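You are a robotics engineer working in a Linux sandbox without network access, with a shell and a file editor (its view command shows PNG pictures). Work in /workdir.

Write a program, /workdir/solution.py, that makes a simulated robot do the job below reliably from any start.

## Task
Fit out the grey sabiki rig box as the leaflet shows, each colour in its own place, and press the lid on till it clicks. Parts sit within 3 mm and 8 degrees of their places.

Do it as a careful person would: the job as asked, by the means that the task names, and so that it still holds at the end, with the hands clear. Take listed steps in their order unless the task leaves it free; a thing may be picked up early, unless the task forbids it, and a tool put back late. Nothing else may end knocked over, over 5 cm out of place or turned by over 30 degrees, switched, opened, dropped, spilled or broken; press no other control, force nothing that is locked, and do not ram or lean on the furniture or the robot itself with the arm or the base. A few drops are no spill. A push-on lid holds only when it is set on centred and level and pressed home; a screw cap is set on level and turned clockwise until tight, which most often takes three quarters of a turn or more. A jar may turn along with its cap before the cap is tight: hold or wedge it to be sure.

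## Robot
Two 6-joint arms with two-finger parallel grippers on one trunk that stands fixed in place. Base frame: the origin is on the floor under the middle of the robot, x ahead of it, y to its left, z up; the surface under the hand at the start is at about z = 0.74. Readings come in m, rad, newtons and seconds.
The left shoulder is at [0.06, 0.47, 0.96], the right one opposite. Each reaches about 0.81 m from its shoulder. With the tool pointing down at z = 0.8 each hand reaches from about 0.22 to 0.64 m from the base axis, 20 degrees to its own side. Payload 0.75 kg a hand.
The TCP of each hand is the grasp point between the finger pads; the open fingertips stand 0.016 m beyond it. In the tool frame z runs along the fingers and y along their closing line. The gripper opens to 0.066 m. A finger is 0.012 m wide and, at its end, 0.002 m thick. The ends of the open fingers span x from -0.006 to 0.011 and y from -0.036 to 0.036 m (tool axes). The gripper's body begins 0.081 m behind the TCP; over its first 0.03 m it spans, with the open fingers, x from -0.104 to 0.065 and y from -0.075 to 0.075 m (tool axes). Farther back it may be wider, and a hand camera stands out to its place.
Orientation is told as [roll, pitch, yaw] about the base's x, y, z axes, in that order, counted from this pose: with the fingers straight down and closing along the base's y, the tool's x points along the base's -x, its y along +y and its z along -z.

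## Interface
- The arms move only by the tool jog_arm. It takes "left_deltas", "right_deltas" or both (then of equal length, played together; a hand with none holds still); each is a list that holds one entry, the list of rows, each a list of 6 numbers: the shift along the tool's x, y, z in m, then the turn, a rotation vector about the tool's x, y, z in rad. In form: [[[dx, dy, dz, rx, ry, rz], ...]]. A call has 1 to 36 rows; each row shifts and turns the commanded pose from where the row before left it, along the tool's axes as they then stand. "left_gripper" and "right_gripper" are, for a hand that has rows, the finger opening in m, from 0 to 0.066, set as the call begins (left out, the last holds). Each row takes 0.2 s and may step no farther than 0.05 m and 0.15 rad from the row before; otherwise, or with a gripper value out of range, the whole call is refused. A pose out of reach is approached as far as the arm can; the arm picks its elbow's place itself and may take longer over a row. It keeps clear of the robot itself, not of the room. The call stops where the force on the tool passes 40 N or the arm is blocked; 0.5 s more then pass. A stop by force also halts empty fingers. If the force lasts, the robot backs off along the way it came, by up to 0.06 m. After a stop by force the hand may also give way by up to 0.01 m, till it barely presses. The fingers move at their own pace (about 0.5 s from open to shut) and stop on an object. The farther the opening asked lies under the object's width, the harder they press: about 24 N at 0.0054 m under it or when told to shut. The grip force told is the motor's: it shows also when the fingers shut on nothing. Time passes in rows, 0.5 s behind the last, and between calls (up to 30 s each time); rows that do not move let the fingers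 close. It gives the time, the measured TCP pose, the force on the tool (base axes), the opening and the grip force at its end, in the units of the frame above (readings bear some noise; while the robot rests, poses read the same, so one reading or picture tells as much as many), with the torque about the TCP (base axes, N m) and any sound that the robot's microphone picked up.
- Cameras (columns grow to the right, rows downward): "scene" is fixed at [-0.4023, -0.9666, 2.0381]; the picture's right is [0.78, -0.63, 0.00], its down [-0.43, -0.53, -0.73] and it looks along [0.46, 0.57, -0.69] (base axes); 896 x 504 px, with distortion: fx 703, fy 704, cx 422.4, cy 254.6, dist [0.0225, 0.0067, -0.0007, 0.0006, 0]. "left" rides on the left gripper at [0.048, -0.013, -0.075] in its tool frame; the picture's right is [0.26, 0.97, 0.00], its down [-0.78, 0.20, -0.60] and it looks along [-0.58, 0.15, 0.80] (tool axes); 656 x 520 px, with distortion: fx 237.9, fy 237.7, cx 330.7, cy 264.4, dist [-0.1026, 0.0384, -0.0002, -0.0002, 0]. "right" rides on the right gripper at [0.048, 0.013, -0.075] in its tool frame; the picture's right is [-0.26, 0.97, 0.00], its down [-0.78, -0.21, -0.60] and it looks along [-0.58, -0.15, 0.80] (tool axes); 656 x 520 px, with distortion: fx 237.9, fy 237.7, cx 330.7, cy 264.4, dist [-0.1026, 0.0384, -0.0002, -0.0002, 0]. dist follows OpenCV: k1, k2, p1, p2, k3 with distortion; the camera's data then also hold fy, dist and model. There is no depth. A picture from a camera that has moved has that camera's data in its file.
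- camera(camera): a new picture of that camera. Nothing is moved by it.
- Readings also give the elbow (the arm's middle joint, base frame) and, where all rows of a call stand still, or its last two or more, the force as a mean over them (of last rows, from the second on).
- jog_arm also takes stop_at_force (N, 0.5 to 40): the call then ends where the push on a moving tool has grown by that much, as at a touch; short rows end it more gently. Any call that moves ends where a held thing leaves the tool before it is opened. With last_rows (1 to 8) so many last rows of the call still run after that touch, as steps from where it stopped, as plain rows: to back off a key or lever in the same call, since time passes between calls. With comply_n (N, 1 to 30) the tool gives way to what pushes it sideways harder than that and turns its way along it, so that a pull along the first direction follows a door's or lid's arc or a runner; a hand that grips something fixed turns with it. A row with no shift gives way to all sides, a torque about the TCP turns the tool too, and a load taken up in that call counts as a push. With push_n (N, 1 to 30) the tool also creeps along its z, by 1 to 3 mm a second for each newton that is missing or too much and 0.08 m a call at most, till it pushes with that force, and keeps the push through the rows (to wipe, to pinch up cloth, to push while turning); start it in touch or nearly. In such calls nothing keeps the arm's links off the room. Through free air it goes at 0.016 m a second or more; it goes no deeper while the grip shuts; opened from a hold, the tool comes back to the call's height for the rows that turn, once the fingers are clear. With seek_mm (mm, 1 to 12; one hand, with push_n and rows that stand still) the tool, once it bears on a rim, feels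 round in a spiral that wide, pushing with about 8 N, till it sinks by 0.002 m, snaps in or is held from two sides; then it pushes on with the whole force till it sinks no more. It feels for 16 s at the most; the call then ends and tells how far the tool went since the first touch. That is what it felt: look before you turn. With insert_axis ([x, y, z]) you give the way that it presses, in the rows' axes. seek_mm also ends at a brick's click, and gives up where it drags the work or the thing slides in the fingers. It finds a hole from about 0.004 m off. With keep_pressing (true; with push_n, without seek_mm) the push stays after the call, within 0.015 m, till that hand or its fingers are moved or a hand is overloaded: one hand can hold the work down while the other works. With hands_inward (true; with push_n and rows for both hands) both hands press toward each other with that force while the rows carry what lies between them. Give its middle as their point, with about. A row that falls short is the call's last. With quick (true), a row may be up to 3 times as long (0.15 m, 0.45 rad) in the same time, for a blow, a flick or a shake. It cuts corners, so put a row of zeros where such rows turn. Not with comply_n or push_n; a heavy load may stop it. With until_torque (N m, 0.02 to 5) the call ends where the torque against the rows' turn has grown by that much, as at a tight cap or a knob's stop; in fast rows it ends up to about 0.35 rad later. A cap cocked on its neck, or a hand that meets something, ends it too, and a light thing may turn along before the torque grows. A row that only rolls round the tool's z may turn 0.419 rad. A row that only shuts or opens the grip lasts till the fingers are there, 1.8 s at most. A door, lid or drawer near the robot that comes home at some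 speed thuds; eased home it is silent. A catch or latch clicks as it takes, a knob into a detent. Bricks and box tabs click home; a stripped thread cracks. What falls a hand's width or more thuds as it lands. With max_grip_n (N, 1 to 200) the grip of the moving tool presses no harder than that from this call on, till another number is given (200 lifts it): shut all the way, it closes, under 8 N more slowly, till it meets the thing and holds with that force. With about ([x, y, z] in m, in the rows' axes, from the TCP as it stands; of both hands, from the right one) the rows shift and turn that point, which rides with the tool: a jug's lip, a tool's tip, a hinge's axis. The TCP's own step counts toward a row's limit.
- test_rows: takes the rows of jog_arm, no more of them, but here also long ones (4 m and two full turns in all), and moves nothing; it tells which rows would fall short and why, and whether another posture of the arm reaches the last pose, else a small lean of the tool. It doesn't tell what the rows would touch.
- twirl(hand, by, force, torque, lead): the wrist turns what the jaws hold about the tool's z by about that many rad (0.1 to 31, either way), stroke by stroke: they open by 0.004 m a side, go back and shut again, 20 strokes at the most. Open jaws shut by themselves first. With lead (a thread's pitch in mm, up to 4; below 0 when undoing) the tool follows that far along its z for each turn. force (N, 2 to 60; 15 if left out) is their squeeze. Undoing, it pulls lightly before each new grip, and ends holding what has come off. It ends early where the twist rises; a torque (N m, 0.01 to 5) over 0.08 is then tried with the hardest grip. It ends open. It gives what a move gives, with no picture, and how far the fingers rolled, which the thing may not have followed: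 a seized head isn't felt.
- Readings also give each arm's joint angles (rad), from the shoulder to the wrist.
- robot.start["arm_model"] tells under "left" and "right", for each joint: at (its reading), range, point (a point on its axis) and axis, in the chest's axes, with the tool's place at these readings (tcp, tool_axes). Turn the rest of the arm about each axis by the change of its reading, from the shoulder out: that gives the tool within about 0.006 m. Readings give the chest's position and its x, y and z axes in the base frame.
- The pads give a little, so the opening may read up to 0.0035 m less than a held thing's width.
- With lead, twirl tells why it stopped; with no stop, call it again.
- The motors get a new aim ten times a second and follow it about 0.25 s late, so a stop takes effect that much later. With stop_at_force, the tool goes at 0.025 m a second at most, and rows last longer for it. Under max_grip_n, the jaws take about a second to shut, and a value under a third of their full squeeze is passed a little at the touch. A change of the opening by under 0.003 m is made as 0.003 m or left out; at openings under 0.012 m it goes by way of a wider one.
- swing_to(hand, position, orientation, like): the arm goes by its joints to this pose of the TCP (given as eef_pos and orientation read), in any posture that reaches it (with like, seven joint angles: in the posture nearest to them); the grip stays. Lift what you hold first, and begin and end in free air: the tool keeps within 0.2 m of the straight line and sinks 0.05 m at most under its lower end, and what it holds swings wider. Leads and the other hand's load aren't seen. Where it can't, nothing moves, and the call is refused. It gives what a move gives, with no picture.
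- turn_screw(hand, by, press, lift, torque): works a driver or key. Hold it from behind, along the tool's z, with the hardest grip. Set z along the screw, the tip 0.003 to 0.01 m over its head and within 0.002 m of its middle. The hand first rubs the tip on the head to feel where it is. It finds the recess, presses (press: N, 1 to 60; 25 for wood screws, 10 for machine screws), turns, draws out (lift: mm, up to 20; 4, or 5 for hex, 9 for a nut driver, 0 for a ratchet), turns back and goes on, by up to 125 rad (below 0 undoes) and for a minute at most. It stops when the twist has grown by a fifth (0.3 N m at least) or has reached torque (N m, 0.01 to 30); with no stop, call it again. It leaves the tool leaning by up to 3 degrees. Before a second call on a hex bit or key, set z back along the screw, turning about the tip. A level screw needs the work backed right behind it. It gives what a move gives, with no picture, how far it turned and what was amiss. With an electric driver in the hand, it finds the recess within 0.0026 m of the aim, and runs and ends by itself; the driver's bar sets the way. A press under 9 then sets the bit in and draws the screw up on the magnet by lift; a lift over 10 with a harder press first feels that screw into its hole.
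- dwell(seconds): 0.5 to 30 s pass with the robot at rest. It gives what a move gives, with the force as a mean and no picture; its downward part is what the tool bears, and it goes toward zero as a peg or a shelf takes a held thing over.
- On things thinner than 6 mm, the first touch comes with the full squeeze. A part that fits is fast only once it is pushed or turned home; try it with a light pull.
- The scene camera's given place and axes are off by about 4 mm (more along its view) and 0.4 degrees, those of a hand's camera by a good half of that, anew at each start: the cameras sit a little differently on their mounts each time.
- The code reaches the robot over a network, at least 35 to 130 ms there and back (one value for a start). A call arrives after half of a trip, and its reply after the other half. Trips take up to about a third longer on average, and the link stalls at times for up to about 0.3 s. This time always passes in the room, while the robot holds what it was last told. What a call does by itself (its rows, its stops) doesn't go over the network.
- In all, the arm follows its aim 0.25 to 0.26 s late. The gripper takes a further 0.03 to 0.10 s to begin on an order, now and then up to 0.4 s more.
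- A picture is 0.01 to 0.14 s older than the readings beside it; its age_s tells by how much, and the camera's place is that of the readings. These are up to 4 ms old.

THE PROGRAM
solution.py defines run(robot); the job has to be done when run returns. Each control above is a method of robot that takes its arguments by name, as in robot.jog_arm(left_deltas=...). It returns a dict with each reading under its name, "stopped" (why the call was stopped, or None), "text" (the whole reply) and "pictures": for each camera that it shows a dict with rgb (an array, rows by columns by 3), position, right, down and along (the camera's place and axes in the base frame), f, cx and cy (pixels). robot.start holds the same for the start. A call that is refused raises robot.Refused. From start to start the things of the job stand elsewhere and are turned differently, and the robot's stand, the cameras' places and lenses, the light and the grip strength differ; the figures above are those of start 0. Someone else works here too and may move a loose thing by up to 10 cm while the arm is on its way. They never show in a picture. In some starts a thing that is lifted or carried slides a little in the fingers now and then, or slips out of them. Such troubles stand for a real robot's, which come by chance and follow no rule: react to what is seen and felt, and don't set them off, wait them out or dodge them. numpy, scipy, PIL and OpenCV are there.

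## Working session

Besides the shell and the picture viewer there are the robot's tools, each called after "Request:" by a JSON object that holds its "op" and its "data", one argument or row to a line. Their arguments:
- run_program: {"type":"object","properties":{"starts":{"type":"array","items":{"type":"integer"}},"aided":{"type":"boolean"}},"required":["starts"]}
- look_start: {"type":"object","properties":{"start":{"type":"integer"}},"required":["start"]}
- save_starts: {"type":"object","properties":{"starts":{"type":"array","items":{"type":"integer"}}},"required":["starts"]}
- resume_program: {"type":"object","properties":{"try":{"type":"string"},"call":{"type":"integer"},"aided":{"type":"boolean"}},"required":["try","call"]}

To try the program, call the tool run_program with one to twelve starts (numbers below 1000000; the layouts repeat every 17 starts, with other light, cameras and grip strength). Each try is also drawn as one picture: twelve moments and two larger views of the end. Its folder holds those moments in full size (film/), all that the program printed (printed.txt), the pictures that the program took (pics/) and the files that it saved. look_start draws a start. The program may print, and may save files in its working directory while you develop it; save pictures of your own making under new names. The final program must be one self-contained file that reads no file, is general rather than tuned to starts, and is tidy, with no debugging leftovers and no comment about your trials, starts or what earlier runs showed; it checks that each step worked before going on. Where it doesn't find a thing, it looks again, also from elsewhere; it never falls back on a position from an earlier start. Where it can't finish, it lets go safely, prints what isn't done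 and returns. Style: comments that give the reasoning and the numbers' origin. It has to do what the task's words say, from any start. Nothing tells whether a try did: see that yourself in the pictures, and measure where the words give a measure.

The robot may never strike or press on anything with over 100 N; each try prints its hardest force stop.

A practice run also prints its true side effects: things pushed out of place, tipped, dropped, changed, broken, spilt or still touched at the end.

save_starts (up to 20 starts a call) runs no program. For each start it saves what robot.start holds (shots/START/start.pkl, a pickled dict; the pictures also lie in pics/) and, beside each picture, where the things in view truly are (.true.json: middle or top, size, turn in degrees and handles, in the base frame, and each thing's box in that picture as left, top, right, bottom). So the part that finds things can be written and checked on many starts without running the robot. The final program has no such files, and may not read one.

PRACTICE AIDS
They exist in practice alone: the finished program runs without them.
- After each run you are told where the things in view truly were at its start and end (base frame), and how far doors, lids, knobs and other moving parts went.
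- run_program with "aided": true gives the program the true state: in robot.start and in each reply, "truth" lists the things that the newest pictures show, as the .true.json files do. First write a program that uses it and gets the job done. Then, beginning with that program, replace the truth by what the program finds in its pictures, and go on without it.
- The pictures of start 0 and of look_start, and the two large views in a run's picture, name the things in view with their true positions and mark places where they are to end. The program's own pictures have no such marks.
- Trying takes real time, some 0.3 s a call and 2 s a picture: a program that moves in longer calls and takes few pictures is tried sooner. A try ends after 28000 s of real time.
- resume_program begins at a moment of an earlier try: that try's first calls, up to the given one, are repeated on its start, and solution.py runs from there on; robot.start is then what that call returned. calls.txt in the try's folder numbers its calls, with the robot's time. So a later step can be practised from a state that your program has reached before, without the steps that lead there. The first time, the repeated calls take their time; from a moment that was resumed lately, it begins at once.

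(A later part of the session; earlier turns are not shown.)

```bash
cd /workdir && cat src/50_arm.py
```

```text
# ------------------------------------------------------------------ the arms

JOINTS = [0, 1, 3, 4, 5, 6]         # the third of the seven readings belongs to no joint


class Setback(Exception):
    """Something did not go as planned."""


def about(axis, angles):
    """Rotation matrices about a coordinate axis (0, 1, 2) for an array of angles."""
    i, j = (axis + 1) % 3, (axis + 2) % 3
    result = np.zeros(np.shape(angles) + (3, 3))
    result[..., axis, axis] = 1
    result[..., i, i] = result[..., j, j] = np.cos(angles)
    result[..., j, i], result[..., i, j] = np.sin(angles), -np.sin(angles)
    return result


class Linkage:
    """The arm as its readings take it to be: waist, shoulder, elbow and a three-axis wrist."""

    def __init__(self, start, side):
        model = start["arm_model"][side]
        shoulder, elbow, wrist, tcp = 1000 * np.array([model["point"][i] for i in (1, 3, 5)] + [model["tcp"]])
        self.shoulder = shoulder + 1000 * np.array(start["chest position"])
        self.upper, self.fore, self.hand = np.linalg.norm([elbow - shoulder, wrist - elbow, tcp - wrist], axis=1)
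        self.sense = np.sign(model["axis"][0][2])       # the left arm's rolling joints count the other way
        outward = about(2, self.sense * model["at"][0])[:, 0]
        self.crank = np.arctan2((elbow - shoulder) @ outward, (elbow - shoulder)[2]) - model["at"][1]
        self.limits = np.array(model["range"])[JOINTS].T

    def forward(self, q):
        q = np.moveaxis(q, -1, 0)
        waist = about(2, self.sense * q[0])
        forearm = waist @ about(1, q[1] + q[2])
        axes = forearm @ about(2, self.sense * q[3]) @ about(1, q[4]) @ about(2, self.sense * q[5])
        result = np.tile(np.eye(4), q.shape[1:] + (1, 1))
        result[..., :3, :3] = axes
        result[..., :3, 3] = (self.shoulder + self.upper * (waist @ about(1, q[1] + self.crank))[..., 2]
                              + self.fore * forearm[..., 2] + self.hand * axes[..., 2])
        return result

    def reach(self, q):
        """How far out from the shoulder the wrist is."""
        return self.upper * np.sin(q[1] + self.crank) + self.fore * np.sin(q[1] + q[2])

    def stand_in(self, q):
        """The turns of the joints, the shoulder's being 1, that move a thing in the fingers the least."""
        slopes = np.array([difference(self.forward(q + 1e-5 * e), self.forward(q)) for e in np.eye(6)]).T
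        slopes[3:] *= 50        # mm from the pads to a part's far end
        return np.insert(np.linalg.lstsq(np.delete(slopes, 1, 1), -slopes[:, 1], rcond=None)[0], 1, 1)

    def joints(self, tools):
        """Joint angles with the elbow up; for a pose out of reach, those with the elbow nearly straight."""
        x, y, z = np.moveaxis(tools[..., :3, 3] - self.hand * tools[..., :3, 2] - self.shoulder, -1, 0)
        bend = np.arccos(((x * x + y * y + z * z - self.upper ** 2 - self.fore ** 2)
                          / (2 * self.upper * self.fore)).clip(-1, 0.985))
        waist = np.arctan2(y, x)
        lift = np.arctan2(np.hypot(x, y), z) - np.arctan2(self.fore * np.sin(bend), self.upper + self.fore * np.cos(bend))
        m = np.swapaxes(about(2, waist) @ about(1, lift + bend), -1, -2) @ tools[..., :3, :3]
        return np.stack([self.sense * waist, lift - self.crank, bend + self.crank,
                         self.sense * np.arctan2(m[..., 1, 2], m[..., 0, 2]), np.arccos(m[..., 2, 2].clip(-1, 1)),
                         self.sense * np.arctan2(m[..., 2, 1], -m[..., 2, 0])], -1)


class Calibration:
    """Where the hand truly is in kit axes for given joint readings, learnt from the pictures.

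    A Kalman filter holds 18 errors: of the arm's footing, of each joint's zero and of the hand on the wrist.
    """

    ENCODER = 0.45e-3       # rad; the joints read in steps of 1.5 mrad
    DRIFT = 0.25e-3         # rad per picture, for what the 18 errors do not explain

    def __init__(self, links, kit_in_base, q):
        self.links = links
        self.footing = inverse(kit_in_base) @ pose(links.shoulder)
        self.errors, self.cov = np.zeros(18), np.zeros((18, 18))
        # The hand is degrees off in its bearing but only millimetres in its place, so at a usual
        # posture the errors cancel, except for the 12 mm to which the scene camera finds the kit.
        cancel = np.eye(18)
        cancel[:3, 3:] = -self._linear(q)[0][:3, 3:]
        root = cancel * np.r_[[12.0] * 3, [0.015] * 3, [0.04] * 6, [3.0] * 3, [0.01] * 3]
        self.cov = self.doubt = root @ root.T
        self.learnt = False

    def _ends(self, errors):
        return nudged(self.footing, errors[:6]) @ pose(-self.links.shoulder), nudged(np.eye(4), errors[12:])

    def tool(self, q, errors=None):
        errors = self.errors if errors is None else errors
        foot, tip = self._ends(errors)
        return foot @ self.links.forward(q + errors[6:12]) @ tip

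    def joints(self, tools):
        foot, tip = self._ends(self.errors)
        return self.links.joints(inverse(foot) @ tools @ inverse(tip)) - self.errors[6:12]

    def _linear(self, q):
        """The tool's derivatives by the errors, and the covariance of its pose."""
        now = self.tool(q)
        slopes = np.array([difference(self.tool(q, self.errors + 1e-5 * e), now) for e in np.eye(18)]).T / 1e-5
        by_joints = slopes[:, 6:12]
        return slopes, slopes @ self.cov @ slopes.T + self.ENCODER ** 2 * by_joints @ by_joints.T + spread(0.15, 0.03)

    def spread(self, q):
        return self._linear(q)[1]

    def learn(self, q, match):
        """Take over a match that was made with spread(q) as its prior."""
        slopes, prior = self._linear(q)
        gain = self.cov @ slopes.T @ np.linalg.inv(prior)
        aim = nudged(self.tool(q), slopes @ gain @ difference(match.pose, self.tool(q)))
        self.errors = self.errors + gain @ difference(match.pose, self.tool(q))
        self.errors = self.errors + gain @ difference(aim, self.tool(q))        # what the linear step left over
        self.cov = self.cov - gain @ (prior - match.cov) @ gain.T
        self.cov[6:12, 6:12] += self.DRIFT ** 2 * np.eye(6)
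        self.learnt = True

    def loosen(self, share):
        self.cov = self.cov + share ** 2 * self.doubt


def finger_shape(side):
    """A finger in tool axes with its tip on y = 0, from its outline in the hand's camera.

    Only its outer part is plain enough to be matched; the rest just hides what lies behind it.
    """
    def ring(z, x0, x1, y0, y1):
        return [(x0, side * y0, z), (x1, side * y0, z), (x1, side * y1, z), (x0, side * y1, z)]

    waist = ring(-18, -13.3, 15.6, 3.2, 15.6)
    return Shape([Solid([ring(15.7, -1.2, 8.8, 0, 1.1), waist], (0, 0, 0)),
                  Solid([waist, ring(-52, -26, 23, 6.5, 31)], (0, 0, 0), drawn=False),
                  Solid([ring(-38, -20, 19, 5.5, 26), ring(-50, -26, 28, 6, 33), ring(-85, -26, 28, 6, 33)],
                        (0, 0, 0), drawn=False)])


FINGERS = {side: finger_shape(side) for side in (-1, 1)}
TIPS = np.array([(3.8, -8, 15.7), (3.8, 8, 15.7)])      # tool axes: two points between the fingertips
WIDE_OPEN = 66.0
TOOL_DOWN = np.diag([-1.0, 1.0, -1.0])


def eased(count):
    """Shares of a way that start and end gently."""
    share = np.arange(1, count + 1) / count
    return (share + share ** 2 * (3 - 2 * share)) / 2


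def line(start, end, pace):
    """Poses on the straight way between two, about 'pace' mm apart."""
    way = difference(end, start)
    count = int(max(np.linalg.norm(way[:3]) / pace, np.linalg.norm(way[3:]) / 0.08)) + 1
    return [nudged(start, share * way) for share in np.arange(1, count + 1) / count]


class Load:
    """A part in the fingers, with its width between the pads and what the opening reads on it."""

    def __init__(self, part, where, width, gap):
        self.part, self.width, self.gap = part, width, gap
        self.gripped = where    # tool axes: where it was gripped,
        self.seat = where       # where it was last seen to slide to,
        self.pose = where       # and where the newest picture shows it


class Arm:
    """One arm, moved in kit axes in spite of its soft, sticky joints.

    A joint rests anywhere within its play of its command plus a sag, and trails by that play when it moves.
    So commands lead by the play. The figures are from step tests; the sag is learnt further at each landing.
    """

    PLAY = 1e-3 * np.array([2.2, 0, 6.5, 3.5, 3.5, 3])
    SAG = 1e-3 * np.array([0, 4.5, 10, 0, -1.5, -1.5])
    BY_REACH = 1e-3 * np.array([0, 0.035, 0, 0, 0, 0])      # per mm: the shoulder bears more, the farther out
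    STIFFNESS = np.array([400, 400, 300, 70, 70, 70])       # N m per rad
    ROLLING = np.array([True, False, False, True, False, True])
    DROP = 10           # mm of descent, after which every joint that takes part has used up its play

    def __init__(self, robot, side):
        self.robot, self.side = robot, side
        self.links, self.calibration = Linkage(robot.start, side), None
        # Parked, the hand hangs over its own end of the board, out of the other's way.
        self.parked = self.links.joints(pose((300, 330 if side == "left" else -330, 1000), TOOL_DOWN))
        self.sag, self.lesson = self.SAG.copy(), None
        self.way = np.zeros(6)      # which way each joint was last driven
        self.clicked = False        # whether a click was heard since this was last reset
        self.read(robot.start)
        self.aim, self.aim_known = self.links.forward(self.q), False        # the commanded pose, in the base frame
        told = pose(1000 * np.array(robot.start[side + "_eef_pos"]),
                    Rotation.from_euler("xyz", robot.start[side + "_orientation"]).as_matrix() @ TOOL_DOWN)
        self.mount = inverse(told) @ View(robot.start["pictures"][side]).told
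        self.load = None

    def read(self, reply):
        self.reply = reply
        self.q = np.array(reply[self.side + "_joint angles"])[JOINTS]
        self.gap = 1000 * reply[self.side + "_finger_gap"]
        self.force = np.array(reply.get(self.side + "_mean force", reply[self.side + "_force"]))
        sounds = [line for line in reply.get("text", "").splitlines() if line.startswith("heard")]
        self.clicked |= any("snap" in sound or "click" in sound for sound in sounds)

    @property
    def tool(self):
        return self.calibration.tool(self.q)

    def fingers(self, tool):
        return [Body(shape, tool @ pose(side * self.gap / 2 * Y)) for side, shape in FINGERS.items()]

    def carried(self, tool):
        """The fingers and what they hold."""
        return self.fingers(tool) + ([Body(self.load.part.shape, tool @ self.load.pose)] if self.load else [])

    def load_points(self):
        return carry(self.load.pose, self.load.part.shape.points[::4]) if self.load else np.zeros((0, 3))

    def swing(self, q):
        """Go to a posture by an absolute command, after which the commanded pose is known for sure."""
        aim = self.links.forward(q)
        angles = Rotation.from_matrix(aim[:3, :3] @ TOOL_DOWN).as_euler("xyz")
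        self.read(self.robot.swing_to(hand=self.side, position=(aim[:3, 3] / 1000).tolist(),
                                      orientation=angles.tolist(), like=np.insert(q, 2, 0).tolist()))
        self.aim, self.aim_known, self.lesson, self.way = aim, True, None, np.zeros(6)

    def lose_aim(self):
        """After a stop or a push the robot goes on from about where the tool is."""
        self.aim, self.aim_known, self.lesson, self.way = self.links.forward(self.q), False, None, np.zeros(6)

    def send(self, aims, opening=None, **options):
        """Command these poses one after the other. Returns why the arm stopped short, or None."""
        rows = []
        for aim in aims:
            way = difference(aim, self.aim)
            for left in range(int(max(np.linalg.norm(way[:3]) / 49, np.linalg.norm(way[3:]) / 0.147)) + 1, 0, -1):
                shift, twist = difference(aim, self.aim).reshape(2, 3) @ self.aim[:3, :3] / left
                rows.append(np.r_[shift / 1000, twist].round(4))        # the robot takes four decimals
                self.aim = self.aim @ pose(1000 * rows[-1][:3], rotation(rows[-1][3:]))
        if opening is not None:
            options[self.side + "_gripper"] = float(np.clip(opening, 0, WIDE_OPEN)) / 1000
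        for first in range(0, len(rows), 36):
            self.read(self.robot.jog_arm(**{self.side + "_deltas": [np.array(rows[first:first + 36]).tolist()]}, **options))
            stopped = self.reply["stopped"] or "out of reach" in self.reply["text"] and "the pose is out of reach"
            if stopped:
                self.lose_aim()
                return stopped
        return None

    def _band(self, q):
        """The joints' sag and play in a posture."""
        more = self.BY_REACH * self.links.reach(q)
        return self.sag + more, self.PLAY + more

    def _learn_sag(self):
        """Learn from the last landing. This waits till the next move, as a picture may tell the joints more finely."""
        if self.lesson is not None:
            sag, play = self._band(self.q)
            lag = self.q - self.links.joints(self.aim) - sag
            news = np.where(self.lesson != 0, lag + self.lesson * play, lag - lag.clip(-play, play))
            if np.abs(news).max() < 0.025:      # more than that comes from touching something
                self.sag = (self.sag + 0.4 * news).clip(self.SAG - 0.02, self.SAG + 0.02)
            self.lesson = None

    def follow(self, tools, learn=False, sinking=False, **options):
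        """Go through these tool poses, one a row. Returns why the arm stopped short, or None.

        Turning the shoulder back jerks the hand up by some 5 mm. So in sinking, the other joints stand in for it.
        """
        self._learn_sag()
        now = turned_at = self.q
        # A rolling joint is best commanded to the middle of its play, where the scatter does not move it.
        command = np.where(self.ROLLING, now - self.sag, self.links.joints(self.aim))
        aims, way = [], np.where(self.ROLLING, 0, self.way)
        for goal in self.calibration.joints(np.array(tools)):
            if sinking and way[1] >= 0 and goal[1] < now[1]:
                goal = goal + (now[1] - goal[1]) * self.links.stand_in(now)
            sag, play = self._band(goal)
            onward = (goal - now) * way > 0
            moving = onward | (np.abs(goal - now) > 0.3 * play)     # turning round for less would only add error
            turned_at = np.where(moving & ~onward, now, turned_at)
            way, now = np.where(moving, np.sign(goal - now), way), np.where(moving, goal, now)
            command = np.where(moving, goal - sag + play * way, command)
            aims.append(self.links.forward(command))
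        self.way = way
        stopped = self.send(aims + aims[-1:], **options)
        if learn and not stopped:
            self.lesson = way * (np.abs(now - turned_at) > 2e-3)
        return stopped

    def shift(self, goal, pace=6.0, **options):
        return self.follow(line(self.tool, goal, pace), **options)

    def land(self, goal, via=(), then=(), **options):
        """Come straight down on a pose, which is the one way to reach it within about half a millimetre."""
        above = raised(goal, self.DROP)
        path = list(via) + line(via[-1] if len(via) else self.tool, above, 12) + [above] + line(above, goal, 4)
        return self.follow(path + ([goal] + list(then) if len(then) else []), learn=not len(then), **options)

    def miss(self, goal, points):
        """How far the points (tool axes) lie from where the goal has them: sideways at most, and their mean height."""
        off = carry(self.tool, points) - carry(goal, points)
        return np.linalg.norm(off[:, :2], axis=1).max(), off[:, 2].mean()

    def set_fingers(self, opening, **options):
        self._learn_sag()
        self.send([self.aim] * 2, opening, **options)

    def bear_down(self, force):
        """Bring the force on the tool toward this many N, straight up.

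        A command that just lies deeper would also push sideways, since the arm is stiffest along its length.
        So each joint is led by the torque that is still missing there.
        """
        tip = self.links.forward(self.q) @ pose(TIPS.mean(0))
        levers = [(self.links.forward(self.q + 1e-4 * e) @ pose(TIPS.mean(0)) - tip)[:3, 3] / 0.1 for e in np.eye(6)]
        lead = np.array(levers) @ (self.force - force * Z) / self.STIFFNESS
        command = self.links.joints(self.aim)
        return self.send([self.links.forward(command + share * lead) for share in (0.5, 1, 1, 1)])
```

```bash
cd /workdir && cat src/60_plan.py src/70_find.py
```

```text
# ------------------------------------------------------------------ room for the hand

class Terrain:
    """The height of whatever stands on the table, on a grid of 1 mm in kit axes."""

    CORNER, SIZE = np.array([-320, -600]), (720, 1200)

    def __init__(self, bodies, base=None):
        self.heights = np.full(self.SIZE, TABLE_Z, np.float32) if base is None else base.heights.copy()
        self._grown = {}
        for body in bodies:
            for solid in body.shape.solids:
                self._add(solid, body.pose)

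    def _add(self, solid, where):
        corners = carry(where, solid.corners)[:, :2] - self.CORNER
        low, high = np.floor(corners.min(0)).clip(0, self.SIZE).astype(int), np.ceil(corners.max(0) + 1).clip(0, self.SIZE).astype(int)
        x, y = np.ogrid[low[0]:high[0], low[1]:high[1]]
        normals = solid.normals @ where[:3, :3].T
        offsets = solid.offsets + normals @ where[:3, 3] - normals[:, :2] @ self.CORNER
        top, bottom = np.full((x.size, y.size), np.inf), np.full((x.size, y.size), -np.inf)
        for (a, b, c), offset in zip(normals, offsets):
            # Steep faces are pushed out by a third of a cell, so that thin plates leave no gaps.
            limit = (offset + 0.3 * np.hypot(a, b) - a * x - b * y) / (c if abs(c) > 1e-6 else 1e-6)
            top, bottom = (top, np.maximum(bottom, limit)) if c < -1e-6 else (np.minimum(top, limit), bottom)
        patch = self.heights[low[0]:high[0], low[1]:high[1]]
        patch[:] = np.where(top > bottom, np.maximum(patch, top), patch)

    def grown(self, margin):
        if margin not in self._grown:
            offsets = np.arange(-int(margin), int(margin) + 1)
            disc = (np.hypot(*np.meshgrid(offsets, offsets)) <= margin).astype(np.uint8)
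            self._grown[margin] = cv2.dilate(self.heights, disc)
        return self._grown[margin]

    def under(self, points, margin):
        """The greatest height within the margin of each point."""
        cells = np.rint(points[..., :2] - self.CORNER).astype(np.int32)
        return self.grown(margin)[cells[..., 0].clip(0, self.SIZE[0] - 1), cells[..., 1].clip(0, self.SIZE[1] - 1)]

    def room(self, poses, points, margin):
        """For each pose, how far the points that it carries stay above the terrain."""
        placed = points.astype(np.float32) @ np.swapaxes(poses[:, :3, :3], 1, 2).astype(np.float32) + poses[:, None, :3, 3].astype(np.float32)
        return (placed[..., 2] - self.under(placed, margin)).min(1)

    def free_spots(self):
        """The four roomiest spots on the bare board, each with its distance from anything else."""
        bare = cv2.distanceTransform((np.abs(self.heights) < 0.5).astype(np.uint8), cv2.DIST_L2, 5)
        for _ in range(4):
            cell = np.unravel_index(bare.argmax(), bare.shape)
            yield np.r_[cell + self.CORNER, 0], bare[cell]
            cv2.circle(bare, (int(cell[1]), int(cell[0])), 80, 0, -1)


def finger_points(opening, width):
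    """Points on both fingers when open, and on their tips when shut on this width."""
    points = []
    for back in (0, 2.5, 5, 8, 12, 17, 23, 30, 38, 47, 57, 68):
        xs = np.linspace(-1.2 - 0.36 * back, 8.8 + 0.2 * back + 6 * (back > 55), 4 + int(back > 10) + int(back > 25))
        points += [(x, opening / 2 + 1.1 + 0.43 * back, 15.7 - back) for x in xs]
        points += [(x, width / 2 + 0.1 * back + 0.5, 15.7 - back) for x in xs[[0, -1]]]
    return np.vstack([points, np.multiply(points, [1, -1, 1])])


def body_points():
    """Points on the gripper's body, within the robot's data and as the scene camera shows it.

    The fingers' rail is wide but shallow; the camera stands out in front and a narrow housing behind.
    """
    points = [(x, y, z) for x, z in ((-32, -111), (-32, -81), (-16, -81), (0, -81), (16, -81), (32, -81), (32, -111))
              for y in np.linspace(-75, 75, 11)]
    points += [(x, y, z) for x, z in ((42, -74), (58, -66), (68, -76), (68, -95)) for y in np.linspace(-28, 28, 5)]
    points += [(x, y, z) for x, z in ((-62, -110), (-76, -104), (-90, -98), (-104, -92), (-110, -104), (-116, -118))
               for y in np.linspace(-24, 24, 4)]
    points += [(60 * np.cos(a), 60 * np.sin(a), z) for a in np.arange(12) * np.pi / 6 for z in (-150, -200, -240)]
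    return np.array(points)


BODY_POINTS = body_points()
DECK_X, DECK_Z = 185, 855       # base frame: by test_rows, the robot keeps its hands out of the space before and under these

# From roomy to tight: the gap at each side of the part, the gap around the fingers, and a cost.
FITS = ((7, 5, 0), (5, 3.5, 0.1), (3.5, 2.5, 0.3), (2.5, 1.5, 0.7), (2, 0.9, 1.5))
SNUG = (0.5, 0, 1.6)    # enough to let go: the neighbours that the fingers then nudge all have a millimetre of play
TRAVEL_Z = 72       # above all that stands on the board; the lid's handle is the highest at 62


def opening_for(width, gap):
    return min(width + 2 * gap, WIDE_OPEN)


def posture_cost(arm, tools):
    q = arm.calibration.joints(tools)
    low, high = arm.links.limits
    spare = np.minimum(q - low, high - q).min(1)
    # Near a straight elbow or wrist, small moves of the hand need large ones of the joints.
    cost = 4 * (0.9 - q[:, 2]).clip(0) ** 2 + 4 * (0.6 - q[:, 4]).clip(0) ** 2 + 0.02 * np.abs(q[:, 5])
    cost += 100 * (0.15 - spare).clip(0) ** 2 + 40 * (0.65 - q[:, 2]).clip(0) ** 2
    in_base = arm.links.forward(q)
    x, z = (in_base[:, axis, :3] @ BODY_POINTS.T + in_base[:, axis, 3:] for axis in (0, 2))
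    on_deck = ((x < DECK_X) & (z < DECK_Z)).any(1)
    return np.where((spare > 0.02) & (q[:, 2] > 0.45) & (q[:, 4] > 0.3) & ~on_deck, cost, np.inf)


def rate(arm, terrain, tools, width, spare=0):
    """The cost of having the hand at each of these poses around a part, and the opening to use there."""
    cost = posture_cost(arm, tools) + 0.5 * (np.arccos(-tools[:, 2, 2].clip(-1, 1)) / (45 * DEG)) ** 2
    cost += 1.5 * (tools[:, 2, :3] @ arm.mount[:3, 2] + 0.75).clip(0) ** 2      # a camera that looks down sees best
    opening = np.zeros(len(tools))
    rows = np.flatnonzero(np.isfinite(cost))
    # The body should keep 9 mm off everything; it may come nearer only where nothing else will do.
    wide, narrow = (terrain.room(tools[rows], BODY_POINTS, margin) for margin in (9, 4))
    cost[rows] += np.where(wide > 3, (1 - wide / 20).clip(0) ** 2, np.where(narrow > 0, 6, np.inf))
    cost[rows[np.isinf(posture_cost(arm, pose(40 * Z) @ tools[rows]))]] = np.inf        # the way down from above
    rows = np.flatnonzero(np.isfinite(cost))
    for gap, margin, price in FITS + (SNUG,) * bool(spare):
        lifted = raised(np.eye(4), spare) @ tools[rows]
        fits = terrain.room(lifted, finger_points(opening_for(width, gap), width), margin) > 0.8
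        cost[rows[fits]] += price
        opening[rows[fits]] = opening_for(width, gap)
        rows = rows[~fits]
    cost[rows] = np.inf
    return cost, opening


def rate_grips(arm, terrain, part, poses, spare=0):
    """The cost of each of the part's grips (columns) at each of its poses (rows)."""
    cost = np.full((len(poses), len(part.grips)), np.inf)
    ups = poses[:, 2, :3]
    # The hand comes straight down, so the fingers have to close about level, and it leans 60 degrees at most.
    fair = (ups @ part.grips[:, :3, 2].T < -0.49) & (np.abs(ups @ part.grips[:, :3, 1].T) < 0.3) & clear_grips(part)
    for width in np.unique(part.widths):
        rows, columns = np.nonzero(fair & (part.widths == width))
        if len(rows):
            tools = poses[rows] @ part.grips[columns]
            keys = np.rint(tools[:, :3].reshape(-1, 12) * np.tile([200, 200, 200, 5], 3) + 0.123) @ np.sqrt(np.arange(2, 14) + 0.37)
            _, firsts, copies = np.unique(keys, return_index=True, return_inverse=True)
            cost[rows, columns] = rate(arm, terrain, tools[firsts], width, spare)[0][copies] + part.grip_costs[columns] / 2
    return cost


@functools.cache
def clear_grips(part):
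    """Which grips keep the gripper's body 4 mm off the part itself."""
    points = BODY_POINTS @ np.swapaxes(part.grips[:, :3, :3], 1, 2) + part.grips[:, None, :3, 3]
    low, high = part.shape.corners.min(0) - 4, part.shape.corners.max(0) + 4
    near = ((points > low) & (points < high)).all(-1)
    inside = np.zeros_like(near)
    for solid in part.shape.solids:
        inside[near] |= (points[near] @ solid.normals.T - solid.offsets < 4).all(-1)
    return ~inside.any(1)


class Route:
    """The cheapest way of a part to its place: with one grip, or set down and taken anew up to twice."""

    REGRIP = 2.0

    def __init__(self, part, arms, terrain):
        self.part, self.arms, self.terrain = part, arms, terrain
        self.berths = [part.berth.at(where) for where in part.place @ part.twins]
        # A part from a holder keeps the bearing that it has there, which is the leaflet's.
        self.to_go = np.where(np.arange(len(self.berths)) > 0, 0.4 * bool(part.homes), 0.0)
        self.finals = len(self.berths)
        self.placing = self._rate(self.berths, part.spare)
        self.widened = False

    def _rate(self, berths, spare):
        poses = np.array([berth.pose for berth in berths])
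        return np.array([rate_grips(arm, self.terrain, self.part, poses, spare) for arm in self.arms])

    def _add_stops(self):
        part, stops = self.part, []
        for berth in part.relays:
            if self.terrain.under(berth.pose[:3, 3], 0) < berth.pose[2, 3] - 8:     # no other part sits there
                stops += [berth.at(where) for where in berth.pose @ part.twins]
        if not part.relays or part.host is not None:
            for spot_at, room in self.terrain.free_spots():
                stops += [Berth(pose(spot_at) @ spin @ rest) for rest in part.rests for spin in spins(Z, 24)
                          if np.linalg.norm((rest[:3, :3] @ part.half)[:2]) + 5 < room]
        self.widened = True
        if not stops:
            return
        costs = self._rate(stops, 0)
        self.berths += stops
        self.placing = np.concatenate([self.placing, costs], 1)
        self.to_go = np.r_[self.to_go, np.full(len(stops), np.inf)]
        for _ in range(2):
            self.to_go[self.finals:] = self.REGRIP + (costs + self._onward()[:, None]).min((0, 2))

    def _onward(self):
        """For each arm and grip, the cost of all that follows the pick."""
        return (self.placing + self.to_go[:, None]).min(1)

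    def pick(self, working, favoured=None):
        """The arm and the number of the grip to take the part with from where it is now, or None."""
        cost = self._rate([Berth(self.part.pose)], 0)[:, 0]
        cost += np.array([[0.15 * (arm is not working)] for arm in self.arms])
        for arm, tool in self.part.grudges:
            alike = np.einsum("nij,ij->n", (self.part.pose @ self.part.grips)[:, :3, :3], tool[:3, :3]) > 2.8    # 26 degrees
            cost[self.arms.index(arm)] += 0.4 * alike
        if favoured is not None:
            cost[self.arms.index(favoured[0]), favoured[1]] -= 0.5
        if (cost + self._onward()).min() > self.REGRIP + 0.5 and not self.widened:
            self._add_stops()
        total = cost + self._onward()
        arm, grip = np.unravel_index(total.argmin(), total.shape)
        return (self.arms[arm], grip) if np.isfinite(total.min()) else None

    def rule_out(self, berth):
        """Give up a berth, with its twins, for the present grip."""
        if not self.widened:
            self._add_stops()
        self.to_go[[np.allclose(other.pose[:3, 3], berth.pose[:3, 3]) for other in self.berths]] = np.inf

    def berth_for(self, arm):
        """The berth to bring the part to as it sits in the hand, and whether that is its place; or None."""
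        tools = np.array([berth.pose for berth in self.berths]) @ inverse(arm.load.pose)
        total = self.to_go.copy()
        for rows, spare in ((slice(self.finals), self.part.spare), (slice(self.finals, None), 0)):
            total[rows] += rate(arm, self.terrain, tools[rows], arm.load.width, spare)[0]
        total[(tools[:, 2, 2] > -0.45) | (np.abs(tools[:, 2, 1]) > 0.3)] = np.inf
        if np.isfinite(total.min()):
            return self.berths[total.argmin()], total.argmin() < self.finals
        if not self.widened:
            self._add_stops()
            return self.berth_for(arm)
        return None


# ------------------------------------------------------------------ finding things

def locate_kit(view, kit):
    """The kit's pose in the base frame from the scene camera, or None. The view is left in kit axes."""
    # It lies within the arms' reach on the table, whose top is at 740 mm, and faces the robot.
    seeds = [pose((450, y, 740 - TABLE_Z), rotation(Z * yaw * DEG)) for y in (0, -90, 90) for yaw in range(-30, 31, 10)]
    view.pose = view.told
    best = max((align(view, [Body(kit.shape, seed)], [], seed, spread((60, 60, 5), (0.3, 0.3, 4))) for seed in seeds),
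               key=lambda match: match.score)
    view.pose = inverse(best.pose) @ view.told
    if fit_camera(view, [kit], [], np.eye(4), spread(6, 0.5)).score < 0.25:
        return None
    return view.told @ inverse(view.pose)


def locate_easel(view, kit):
    """The leaflet's easel, which stands somewhere behind the board, or None."""
    best = max((fit_body(view, Body(EASEL, pose((165, y, TABLE_Z + 1))), [kit], spread((25, 40, 0.5), (0.1, 0.3, 6)))
                for y in (-120, -40, 40, 120)), key=lambda match: match.score)
    return Body(EASEL, best.pose) if best.score > 0.35 else None


WARM = (np.log(np.add(BOARD, DARK)) - np.log(np.add(BOARD, DARK)).mean()).astype(np.float32)       # the board's tint


class Tints:
    """Tells how much the pixels of a view look like a colour, in the light that the kit is seen in."""

    PITCH = 4       # px between the rays that sample the known bodies

    def __init__(self, view, bodies):
        columns, rows = (np.arange((self.PITCH - 1) / 2, size, self.PITCH) for size in view.size)
        pixels = np.stack(np.meshgrid(columns, rows), -1).reshape(-1, 2)
        _, colour, owner = cast(bodies + view.hand, view.eye, view.rays(pixels))
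        board = (colour == BOARD).all(1)
        self.gain = np.median(view.colours(pixels[board]) / BOARD, 0) if board.sum() > 30 else np.ones(3)
        self.logs = np.log(cv2.GaussianBlur(view.rgb, (0, 0), 0.7) + DARK)

        def as_picture(values):
            return cv2.resize(values.reshape(len(rows), len(columns), -1).astype(np.float32), tuple(view.size))

        # Nothing is to be looked for on the fingers, or on the leaflet with its pictures of the parts.
        hidden = np.array([body.shape is EASEL for body in bodies] + [True] * len(view.hand) + [False])[owner]
        self.free = 1 - cv2.dilate(as_picture(hidden), np.ones((7, 7)))
        self.known = as_picture(colour)
        self.explained = cv2.dilate(self.like(self.known), np.ones((5, 5)))

    def like(self, colour, mirror=0.0):
        """From 0 to 1 for each pixel. The colour may have taken on the board's tint by the share 'mirror'."""
        wanted = np.log(np.minimum(self.gain * colour, 255) + DARK).astype(np.float32)
        ratio = self.logs - wanted
        shade = ratio.mean(-1)
        tint = ratio - shade[..., None]
        tint -= (tint @ WARM / (WARM @ WARM)).clip(0, mirror)[..., None] * WARM
        tint = (tint ** 2).sum(-1)
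        # Shadows and side faces are darker by up to half; strong colours vary the most in their tint.
        width = 0.04 + 0.25 * wanted.std(-1)
        return (1 + tint / width ** 2 + ((shade + 0.25) / 0.5) ** 2) ** -3 * self.free

    def odds(self, colour):
        """From 0 to 1, how much better the colour accounts for each pixel than the known bodies do."""
        like = self.like(colour, mirror=float(np.ptp(colour) < 20))     # lead and white plastic reflect the board
        # In the grey box, a darker or lighter grey may be mere light and shade.
        kin = cv2.dilate((unit(self.known) @ unit(colour) > 0.998).astype(np.float32), np.ones((5, 5))) * (max(colour) < 150)
        return (like / (like + np.maximum(self.explained, 3 * like * kin) + 0.01)).astype(np.float32)

    def pits(self):
        """From 0 to 1, how much each pixel lies in a small dark patch that the known bodies do not account for."""
        seen, known = (cv2.morphologyEx(logs.mean(-1), cv2.MORPH_BLACKHAT, np.ones((31, 31))).clip(0, 0.5) / 0.5
                       for logs in (self.logs, np.log(self.known + DARK)))
        return 0.7 * seen * (1 - 0.7 * cv2.dilate(known, np.ones((5, 5)))) * self.free      # weaker evidence than a colour


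def resting(body, shift, yaw, footing):
    """The covariance of a body at rest. One camera hardly tells its distance or how it is tipped; its footing does."""
    lean, height = footing
    reach = np.abs(body.shape.corners @ body.pose[:2, :3].T).max(0)     # a long body cannot tip without one end rising
    return spread((shift, shift, height), (*np.minimum(lean, 3 * height / reach[::-1] / DEG), yaw))


def fit_at_rest(view, part, where, others, shift, yaw, footing):
    body = Body(part.shape, where)
    return fit_body(view, body, others, resting(body, shift, yaw, footing), view.hand)


def outline_scores(view, odds, corners):
    """How well outlines, each given by a set of corners, enclose a patch of high odds."""
    pixels = view.pixels(corners)
    ways = np.array([level(angle)[:2] for angle in range(0, 360, 30)])
    rim = np.take_along_axis(pixels, (pixels @ ways.T).argmax(1)[..., None], 1)
    rim = np.concatenate([rim, (rim + np.roll(rim, 1, 1)) / 2], 1)
    middle = rim.mean(1, keepdims=True)
    inside = np.mean([lookup(odds, middle + share * (rim - middle)).mean(1) for share in (0.85, 0.7, 0.4)], 0)
    outside = lookup(odds, middle + 1.15 * (rim - middle) + 2 * unit(rim - middle)).mean(1)
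    return (inside - 0.5 * outside) * (view.shows(rim).mean(1) > 0.7)


def patch_scores(view, odds, patches, poses):
    return np.mean([outline_scores(view, odds, patch @ np.swapaxes(poses[:, :3, :3], 1, 2) + poses[:, None, :3, 3])
                    for patch in patches], 0)


def guesses(view, part, rest, odds, patches, terrain, grid):
    """Scores and poses of the part at rest, at any point of the grid, whose patches best match the odds."""
    middle = carry(rest, patches[len(patches) // 2].mean(0))
    rest = pose(-middle * [1, 1, 0]) @ rest         # so that it spins about that patch
    spots = np.c_[grid, terrain.under(grid, 5)]
    pixels = view.pixels(spots + middle * Z)
    in_view = view.shows(pixels) & (unit(spots - view.eye) @ view.pose[:3, 2] > 0.4) & (spots[:, 2] < 60)
    blobs = cv2.GaussianBlur(odds, (0, 0), 4) - 0.7 * cv2.blur(odds, (45, 45))
    spots = spots[np.argsort(-lookup(blobs, pixels) * in_view)[:200]]
    turns = np.array(part.distinct(spins(Z, 48 if part.shape.radius > 40 else 24) @ rest))
    poses = products(np.array([pose(spot) for spot in spots]), turns)
    poses = poses[terrain.room(poses, part.shape.points[::len(part.shape.points) // 40], 0) > -5]
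    if not len(poses):
        return
    scores = patch_scores(view, odds, patches, poses)
    scores -= 0.2 * (poses[:, 2, 3] - rest[2, 3] > FLOOR_Z + 1)         # few things come to rest on top of others
    least = max(0.15, 0.6 * scores.max())
    for _ in range(3):
        if scores.max() > least:
            best = poses[scores.argmax()]
            yield scores.max(), best
            scores[np.linalg.norm(poses[:, :3, 3] - best[:3, 3], axis=1) < 10] = 0


def label_vote(view, part, where):
    """From -1 to 1, how well the side that faces the camera shows the part's label the right way round."""
    eye = carry(inverse(where), view.eye)
    if part.label is None or abs(eye[0]) < part.half[0] + 0.2 * np.linalg.norm(eye):
        return 0.0
    up, across = np.meshgrid(np.arange(-22, 22, 0.5), np.arange(-10, 10, 0.5))
    face = np.stack([np.full_like(up, part.half[0]), across, up], -1) * [np.sign(eye[0]), np.sign(eye[0]), 1]
    patch = view.colours(view.pixels(carry(where, face))).mean(-1)
    return float(cv2.matchTemplate(patch, part.label, cv2.TM_CCOEFF_NORMED).max())


def tell_apart(view, part, others, where, footing):
    """The best match among the poses in which the part would fill about the same space."""
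    matches = [fit_at_rest(view, part, alike, others, 1.5, 2, footing) for alike in part.look_alikes(where)]
    return max(matches, key=lambda m: m.count * (m.score - 0.3 + 0.5 * label_vote(view, part, m.pose)))


def all_guesses(view, part, terrain, tints, hunch):
    """Scores, poses and footings: in the part's berths and at rest anywhere else, or only at and around a hunch."""
    rests = []
    for rest in part.rests:
        if not any(np.abs((np.abs(rest[2, :3]) - np.abs(other[2, :3])) @ part.half) < 2 for other in rests):
            rests.append(rest)
    berths = [berth.pose for berth in part.relays] + [part.place] * (part.host is None or part.host.pose is not None)
    berths = [(where, SLOTTED) for where in berths if terrain.under(where[:3, 3], 0) < where[2, 3] + 12 * (part.host is not None)]
    grid = np.mgrid[-260:260:3, -480:480:3].reshape(2, -1).T
    if hunch:
        berths = [(hunch.pose, hunch.footing)]
        grid = grid[np.linalg.norm(grid - hunch.pose[:2, 3], axis=1) < 15 + part.shape.radius]
    for colour, patches in part.keys:
        odds = tints.pits() if colour is None else tints.odds(colour)
        for where, footing in berths:
            score = patch_scores(view, odds, patches, where[None])[0]
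            # An upright white plate takes on the colour of what is around it, so its edges have to do.
            if hunch or score > 0.1 or score and np.array_equal(colour, WHITE):
                yield max(score, 0.1), where, footing
        for rest in rests:
            for score, where in guesses(view, part, rest, odds, patches, terrain, grid):
                yield score, where, LEVEL if where[2, 3] - rest[2, 3] < 1 else PERCHED


class Sighting:
    """A part that was searched for, scored by the sum of the shares of its edges and its colour that show."""

    SURE, LIKELY = 1.1, 0.7

    def __init__(self, where=None, footing=None, score=LIKELY):
        self.pose, self.footing, self.score = where, footing, score


def search(view, part, others, terrain, best, hunch=None):
    """The better of the given sighting and the part's best match in the view."""
    for outline, where, footing in all_guesses(view, part, terrain, Tints(view, others), hunch):
        match = fit_at_rest(view, part, where, others, 3, 8, footing)
        if match.score > part.least_score - 0.15 and match.score + outline > best.score - 0.3:
            match = tell_apart(view, part, others, match.pose, footing)
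            # The few edges of a part that would be mostly hidden are easily matched by chance.
            bare = len(Edges(view, [Body(part.shape, match.pose)], [])) + 1
            score = match.score + outline - max(0.6 - match.count / bare, 0)
            score -= 0.25 * sum(np.linalg.norm(match.pose[:3, 3] - spot_at) < 10 for spot_at in part.mirages)
            if match.score > part.least_score and match.count >= (12 if footing == SLOTTED else 20) and score > best.score:
                best = Sighting(match.pose, footing, score)
        if best.score > Sighting.SURE + 0.2 and not hunch:
            break
    return best
```

```bash
cd /workdir && cat src/80_bench.py
```

```text
# ------------------------------------------------------------------ the bench

class Bench:
    """What is known of the table and the arms, and the looks and trips that it takes to keep that up."""

    # Spots whose views from 220 mm overlap and together cover the board and the table around it.
    LOOKOUTS = ((-100, 200), (-140, 10), (-130, -230), (100, -170), (100, 40), (110, 250), (0, -380), (-60, 380))

    def __init__(self, robot):
        self.robot, self.kit = robot, Body(kit_shape())
        self.parts = [part for group in leaflet_steps() for part in group]
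        self.arms = [Arm(robot, side) for side in ("right", "left")]
        self.fixtures, self.ground = [self.kit], None
        self.working = None     # the arm that is out over the board

    def standing(self, *but):
        but += tuple(arm.load.part for arm in self.arms if arm.load)
        return [part for part in self.parts if part.pose is not None and part not in but]

    def around(self, *but):
        return self.fixtures + self.standing(*but)

    def terrain(self, *but):
        return Terrain(self.standing(*but), self.ground)

    def clicked(self, part):
        return part.snaps and any(arm.clicked for arm in self.arms)

    # -- getting ready

    def picture(self, camera):
        return View(self.robot.camera(camera=camera)["pictures"][camera])

    def fit_mount(self, arm):
        """Find where the camera sits on the hand from the outline of the fingers, wide open and nearly shut."""
        cov = spread(2.2, 0.2)      # the makers' figures
        for opening in (20, WIDE_OPEN):
            arm.set_fingers(opening)
            view = self.picture(arm.side)
            view.pose = arm.mount
            match = fit_camera(view, arm.fingers(np.eye(4)), [], arm.mount, cov)
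            if match.score > 0.4:
                arm.mount, cov = match.pose, match.cov

    def get_ready(self):
        view = View(self.robot.start["pictures"]["scene"])
        for arm in self.arms:
            arm.swing(arm.parked)
        kit_in_base = locate_kit(view, self.kit)
        if kit_in_base is None:
            view = self.picture("scene")
            kit_in_base = locate_kit(view, self.kit)
        if kit_in_base is None:
            raise Setback("the box is not to be seen")
        easel = locate_easel(view, self.kit)
        self.fixtures += [easel] if easel else []
        self.ground = Terrain(self.fixtures)
        for arm in self.arms:
            self.fit_mount(arm)
            arm.calibration = Calibration(arm.links, kit_in_base, arm.q)

    # -- looking

    def look(self, arm):
        """A picture of the hand's camera, placed by the kit in it. The arm's calibration learns from it."""
        view = self.picture(arm.side)
        # The first match is searched for widely, and all later ones build on it. So it has to be a good one.
        doubts, toll, least = ((0, 0.1, 0.4), 0.08, 0.3) if arm.calibration.learnt else ((0.5, 1, 1, 1.5, 1.5), 0, 0.42)
        trials = []
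        for doubt in doubts:
            calibration = copy.copy(arm.calibration)
            calibration.loosen(doubt)
            tool = calibration.tool(arm.q)
            view.pose = tool @ arm.mount
            match = fit_camera(view, [self.kit], self.around()[1:], tool, calibration.spread(arm.q), arm.carried(tool))
            trials.append((match.score - toll * len(trials), match, calibration))
            if match.score > 0.5:
                break
        _, match, calibration = max(trials, key=lambda trial: trial[0])
        if match.score > least:
            calibration.learn(arm.q, match)
            arm.calibration = calibration
            arm.q = calibration.joints(match.pose)      # finer than the joints read
        view.pose, view.hand = arm.tool @ arm.mount, arm.carried(arm.tool)
        return view

    def see(self, view, part, *guesses):
        """Bring a part's pose up to date. Returns whether it shows.

        A guess is a height over the last pose, a spread in place and in bearing, and a footing.
        A later guess has to earn its place by a clearly better match.
        """
        best, bar, others, last = None, part.least_score, self.around(part), part.pose
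        for height, shift, yaw, footing in guesses:
            match = fit_at_rest(view, part, raised(last, height), others, shift, yaw, footing)
            if match.score > bar and match.count >= 12:
                best, bar = match, match.score + 0.08
                part.pose, part.footing = match.pose, footing
            bar = max(bar, part.least_score + 0.1)
            if bar > 0.8:
                break
        return best is not None

    def see_load(self, arm, view, margin):
        """Bring the pose of the part in the fingers up to date. A slip has to match better by the margin.

        One camera can hardly tell how far a small part is. But the pads leave it free only in their own plane,
        so the likely slips are tried one by one: along the fingers, downward, round the pads, and any of these.
        """
        tool, load = arm.tool, arm.load
        down = unit(-tool[2, :3] * [1, 0, 1])
        slips = [(far * way, (0.5, 0.3, 2.5), 2) for way in [Z] + [down] * bool(down[2] < 0.97) for far in (-4, 4, 10)]
        slips += [(0 * Z, (0.8, 0.3, 1.5), 12), (6 * down, (0.8, 0.3, 3), 12), (4 * down, (4, 0.4, 5), 10)]
        rocking = min(1.2, 0.6 / load.part.shape.radius / DEG)      # a grip that holds lets no end move far
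        trials = [(load.seat, (0.5, 0.3, 0.6), rocking)] + [(pose(slip) @ load.gripped, *rest) for slip, *rest in slips]
        bar = load.part.least_score
        for number, (where, shift, angle) in enumerate(trials):
            body = Body(load.part.shape, tool @ where)
            cov = spread(shift, (0.7, angle, 0.7), tool, body.pose[:3, 3] - carry(tool, PAD))
            match = fit_body(view, body, self.around(), cov, arm.fingers(tool))
            found = inverse(tool) @ match.pose
            between_pads = number == 0 or abs(carry(found @ inverse(load.gripped), PAD)[1]) < 1.5
            if match.score > bar and match.count >= 12 and between_pads:
                load.pose, load.seat = found, found if number else load.seat
                bar = match.score + (0.04 if number else margin)
            if bar > 0.8:
                break
        view.hand = arm.carried(tool)

    # -- trips

    def travel(self, arm, goal, opening=None):
        """Go up, across above everything, and down to a pose of the tool."""
        if self.working not in (None, arm):
            self.park()
        self.working = arm
        if not arm.aim_known:
            self.check(arm, arm.shift(raised(arm.tool, max(150 - arm.tool[2, 3], 0))))
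            arm.swing(arm.q)
        points = np.vstack([BODY_POINTS, finger_points(max(arm.gap, opening or 0), 0), arm.load_points()])
        start, end, terrain = arm.tool, raised(goal, arm.DROP), self.terrain()
        q_from, q_to = arm.calibration.joints(np.array([start, end]))
        distance = np.linalg.norm((end - start)[:2, 3])
        # The bearing goes the way of the joints, so that the wrist never meets its stops.
        shares = np.r_[0, eased(int(max(distance / (18 if arm.load else 32), np.abs(q_to - q_from).max() / 0.11)) + 2)]
        path = np.array([pose(start[:3, 3] + share * (end - start)[:3, 3],
                              arm.calibration.tool(q_from + share * (q_to - q_from))[:3, :3]) for share in shares])
        path[:, 2, 3] = min(start[2, 3], end[2, 3])
        path[0], path[-1] = start, end
        lifts = (8 - terrain.room(path, points, 9)).clip(0)
        if distance > 25 and arm.load and all(part.pose is not None for part in self.parts):
            # A part is carried low, as it would bounce and roll away if it fell from high up.
            lifts[:-1] = (12 - terrain.room(path[:-1], points, 10)).clip(0)
        elif distance > 25:
            lifts = np.maximum(lifts, [TRAVEL_Z - carry(tool, points)[:, 2].min() for tool in path])
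        heights = path[:, 2, 3] + lifts
        # One crest and no dips, since the arm cuts corners.
        heights = np.minimum(np.maximum.accumulate(heights), np.maximum.accumulate(heights[::-1])[::-1])
        path[:, 2, 3] = np.maximum(heights, np.maximum(np.r_[heights[1:], 0], np.r_[0, heights[:-1]]))
        # A part is drawn out of its holder slowly.
        drawn = raised(start, min(path[0, 2, 3] - start[2, 3], 18))
        rise = line(start, drawn, 4) + line(drawn, path[0], 12) if arm.load else line(start, path[0], 12)
        self.check(arm, arm.land(goal, rise + list(path), opening=opening))

    def check(self, arm, stopped):
        """Raise a setback if a move did not run to its end or the load has gone."""
        if arm.load and (arm.gap < 0.4 * arm.load.gap or "left the tool" in (stopped or "")):
            part, here, arm.load = arm.load.part, arm.tool @ arm.load.pose, None
            part.ambiguous = True
            if np.linalg.norm((here - part.pose)[:2, 3]) > 10:      # else it has most likely fallen back where it was
                part.pose = here
                part.lose()
            raise Setback("it slipped out of the fingers")
        if stopped:
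            raise Setback(stopped)

    def park(self):
        arm = self.working
        if arm is not None:
            self.travel(arm, arm.calibration.tool(arm.parked))
            self.working = None

    def look_at(self, spot, distance, arm=None):
        """A view with the spot in the upper part of the picture, which the fingers leave free; None if out of reach."""
        own_side = self.arms[int(spot[1] > 20)]
        for arm in [arm] if arm else [self.working or own_side, own_side] if abs(spot[1]) < 100 else [own_side]:
            for lean in range(0, 50, 5):
                tool = pose((*spot[:2], 0), rotation(-lean * DEG * Y) @ TOOL_DOWN)
                tool = tool @ pose(-arm.mount[:3, 3] * [1, 1, 0] - distance * Z)
                if posture_cost(arm, tool[None])[0] < 0.15 and tool[0, 3] < 20:     # no farther out, for the easel's sake
                    self.travel(arm, tool, WIDE_OPEN)
                    return self.look(arm)
        return None

    def first_look(self, arm, spots):
        """Look from high up till the arm knows where it is."""
        for spot in spots:
            view = self.look_at(spot, 220, arm)
            if arm.calibration.learnt:
                return view
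        raise Setback(f"the {arm.side} hand's camera does not make out the kit")

    # -- finding

    def sort_winders(self, view, winders):
        """Tell which winder stands where in their stand, by the colours of their flanges."""
        tints = Tints(view, self.around())
        pixels = np.stack(np.meshgrid(*(np.arange(0, size, 2) for size in view.size)), -1).reshape(-1, 2)
        _, colour, owner = cast(winders + self.fixtures + view.hand, view.eye, view.rays(pixels))
        flanges = [pixels[(owner == i) & (unit(colour) @ unit(winder.colour) > 0.999)] for i, winder in enumerate(winders)]
        if min(map(len, flanges)) < 10:
            raise Setback("the winders' stand is not to be seen")
        votes = np.array([[lookup(like, flange).mean() for flange in flanges]
                          for like in (tints.like(winder.colour) for winder in winders)])
        for winder, slot in zip(winders, linear_sum_assignment(-np.log(votes + 1e-9))[1]):
            winder.pose = winder.homes[slot].pose

    def sight(self, parts, views):
        """Search the views for these parts, till all are found for sure; else the best sighting counts."""
        sightings = {part: Sighting() for part in parts}
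        for view in filter(None, views):
            for part in parts:
                if sightings[part].score < Sighting.SURE:
                    others = self.around(part, *(other for other in parts if sightings[other].score < Sighting.SURE))
                    best = search(view, part, others, Terrain(others[len(self.fixtures):], self.ground), sightings[part])
                    sightings[part], part.pose, part.footing, part.ambiguous = best, best.pose, best.footing, True
            if all(sighting.score >= Sighting.SURE for sighting in sightings.values()):
                break

    def reconsider(self, view, part):
        """From afar, a part that stands may look like one that lies. So a close view is searched afresh."""
        hunch = Sighting(part.pose, part.footing, 0)
        best = search(view, part, self.around(part), self.terrain(part), hunch, hunch)
        part.pose, part.footing = best.pose, best.footing
        part.ambiguous = abs(best.pose[2, 3] - hunch.pose[2, 3]) > 3

    def find(self, part, view=None):
        """Look for a part in the view at hand, around where it last was, and all over the table. Returns whether it shows."""
        part.lose()
        spots = sorted(self.LOOKOUTS, key=lambda spot: np.linalg.norm(spot - part.last[:2]))
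        trips = [(part.last - 25 * X, 150)] + [(spot, 220) for spot in spots]
        self.sight([part], itertools.chain([view], itertools.starmap(self.look_at, trips)))
        return part.pose is not None

    def survey(self):
        """Get a first idea of where everything is. Each part is looked at again before it is taken."""
        right, left = self.arms
        winders = [part for part in self.parts if len(part.homes) > 1]
        for part in self.parts:
            if part.homes:
                part.pose = part.homes[winders.index(part) if part in winders else 0].pose
        views = [self.first_look(left, ((-100, 200), (-80, 60), (-130, 130)))]
        self.sort_winders(self.look_at((STAND_X, 250), 130) or views[0], winders)
        views.insert(0, self.first_look(right, ((-140, 10), (-60, -60), (-130, -130))))
        # The lid comes first, as it hides the most.
        loose = sorted((part for part in self.parts if not part.homes), key=lambda part: -part.shape.radius)
        self.sight(loose, itertools.chain(views, (self.look_at(spot, 220) for spot in self.LOOKOUTS[2:])))
```

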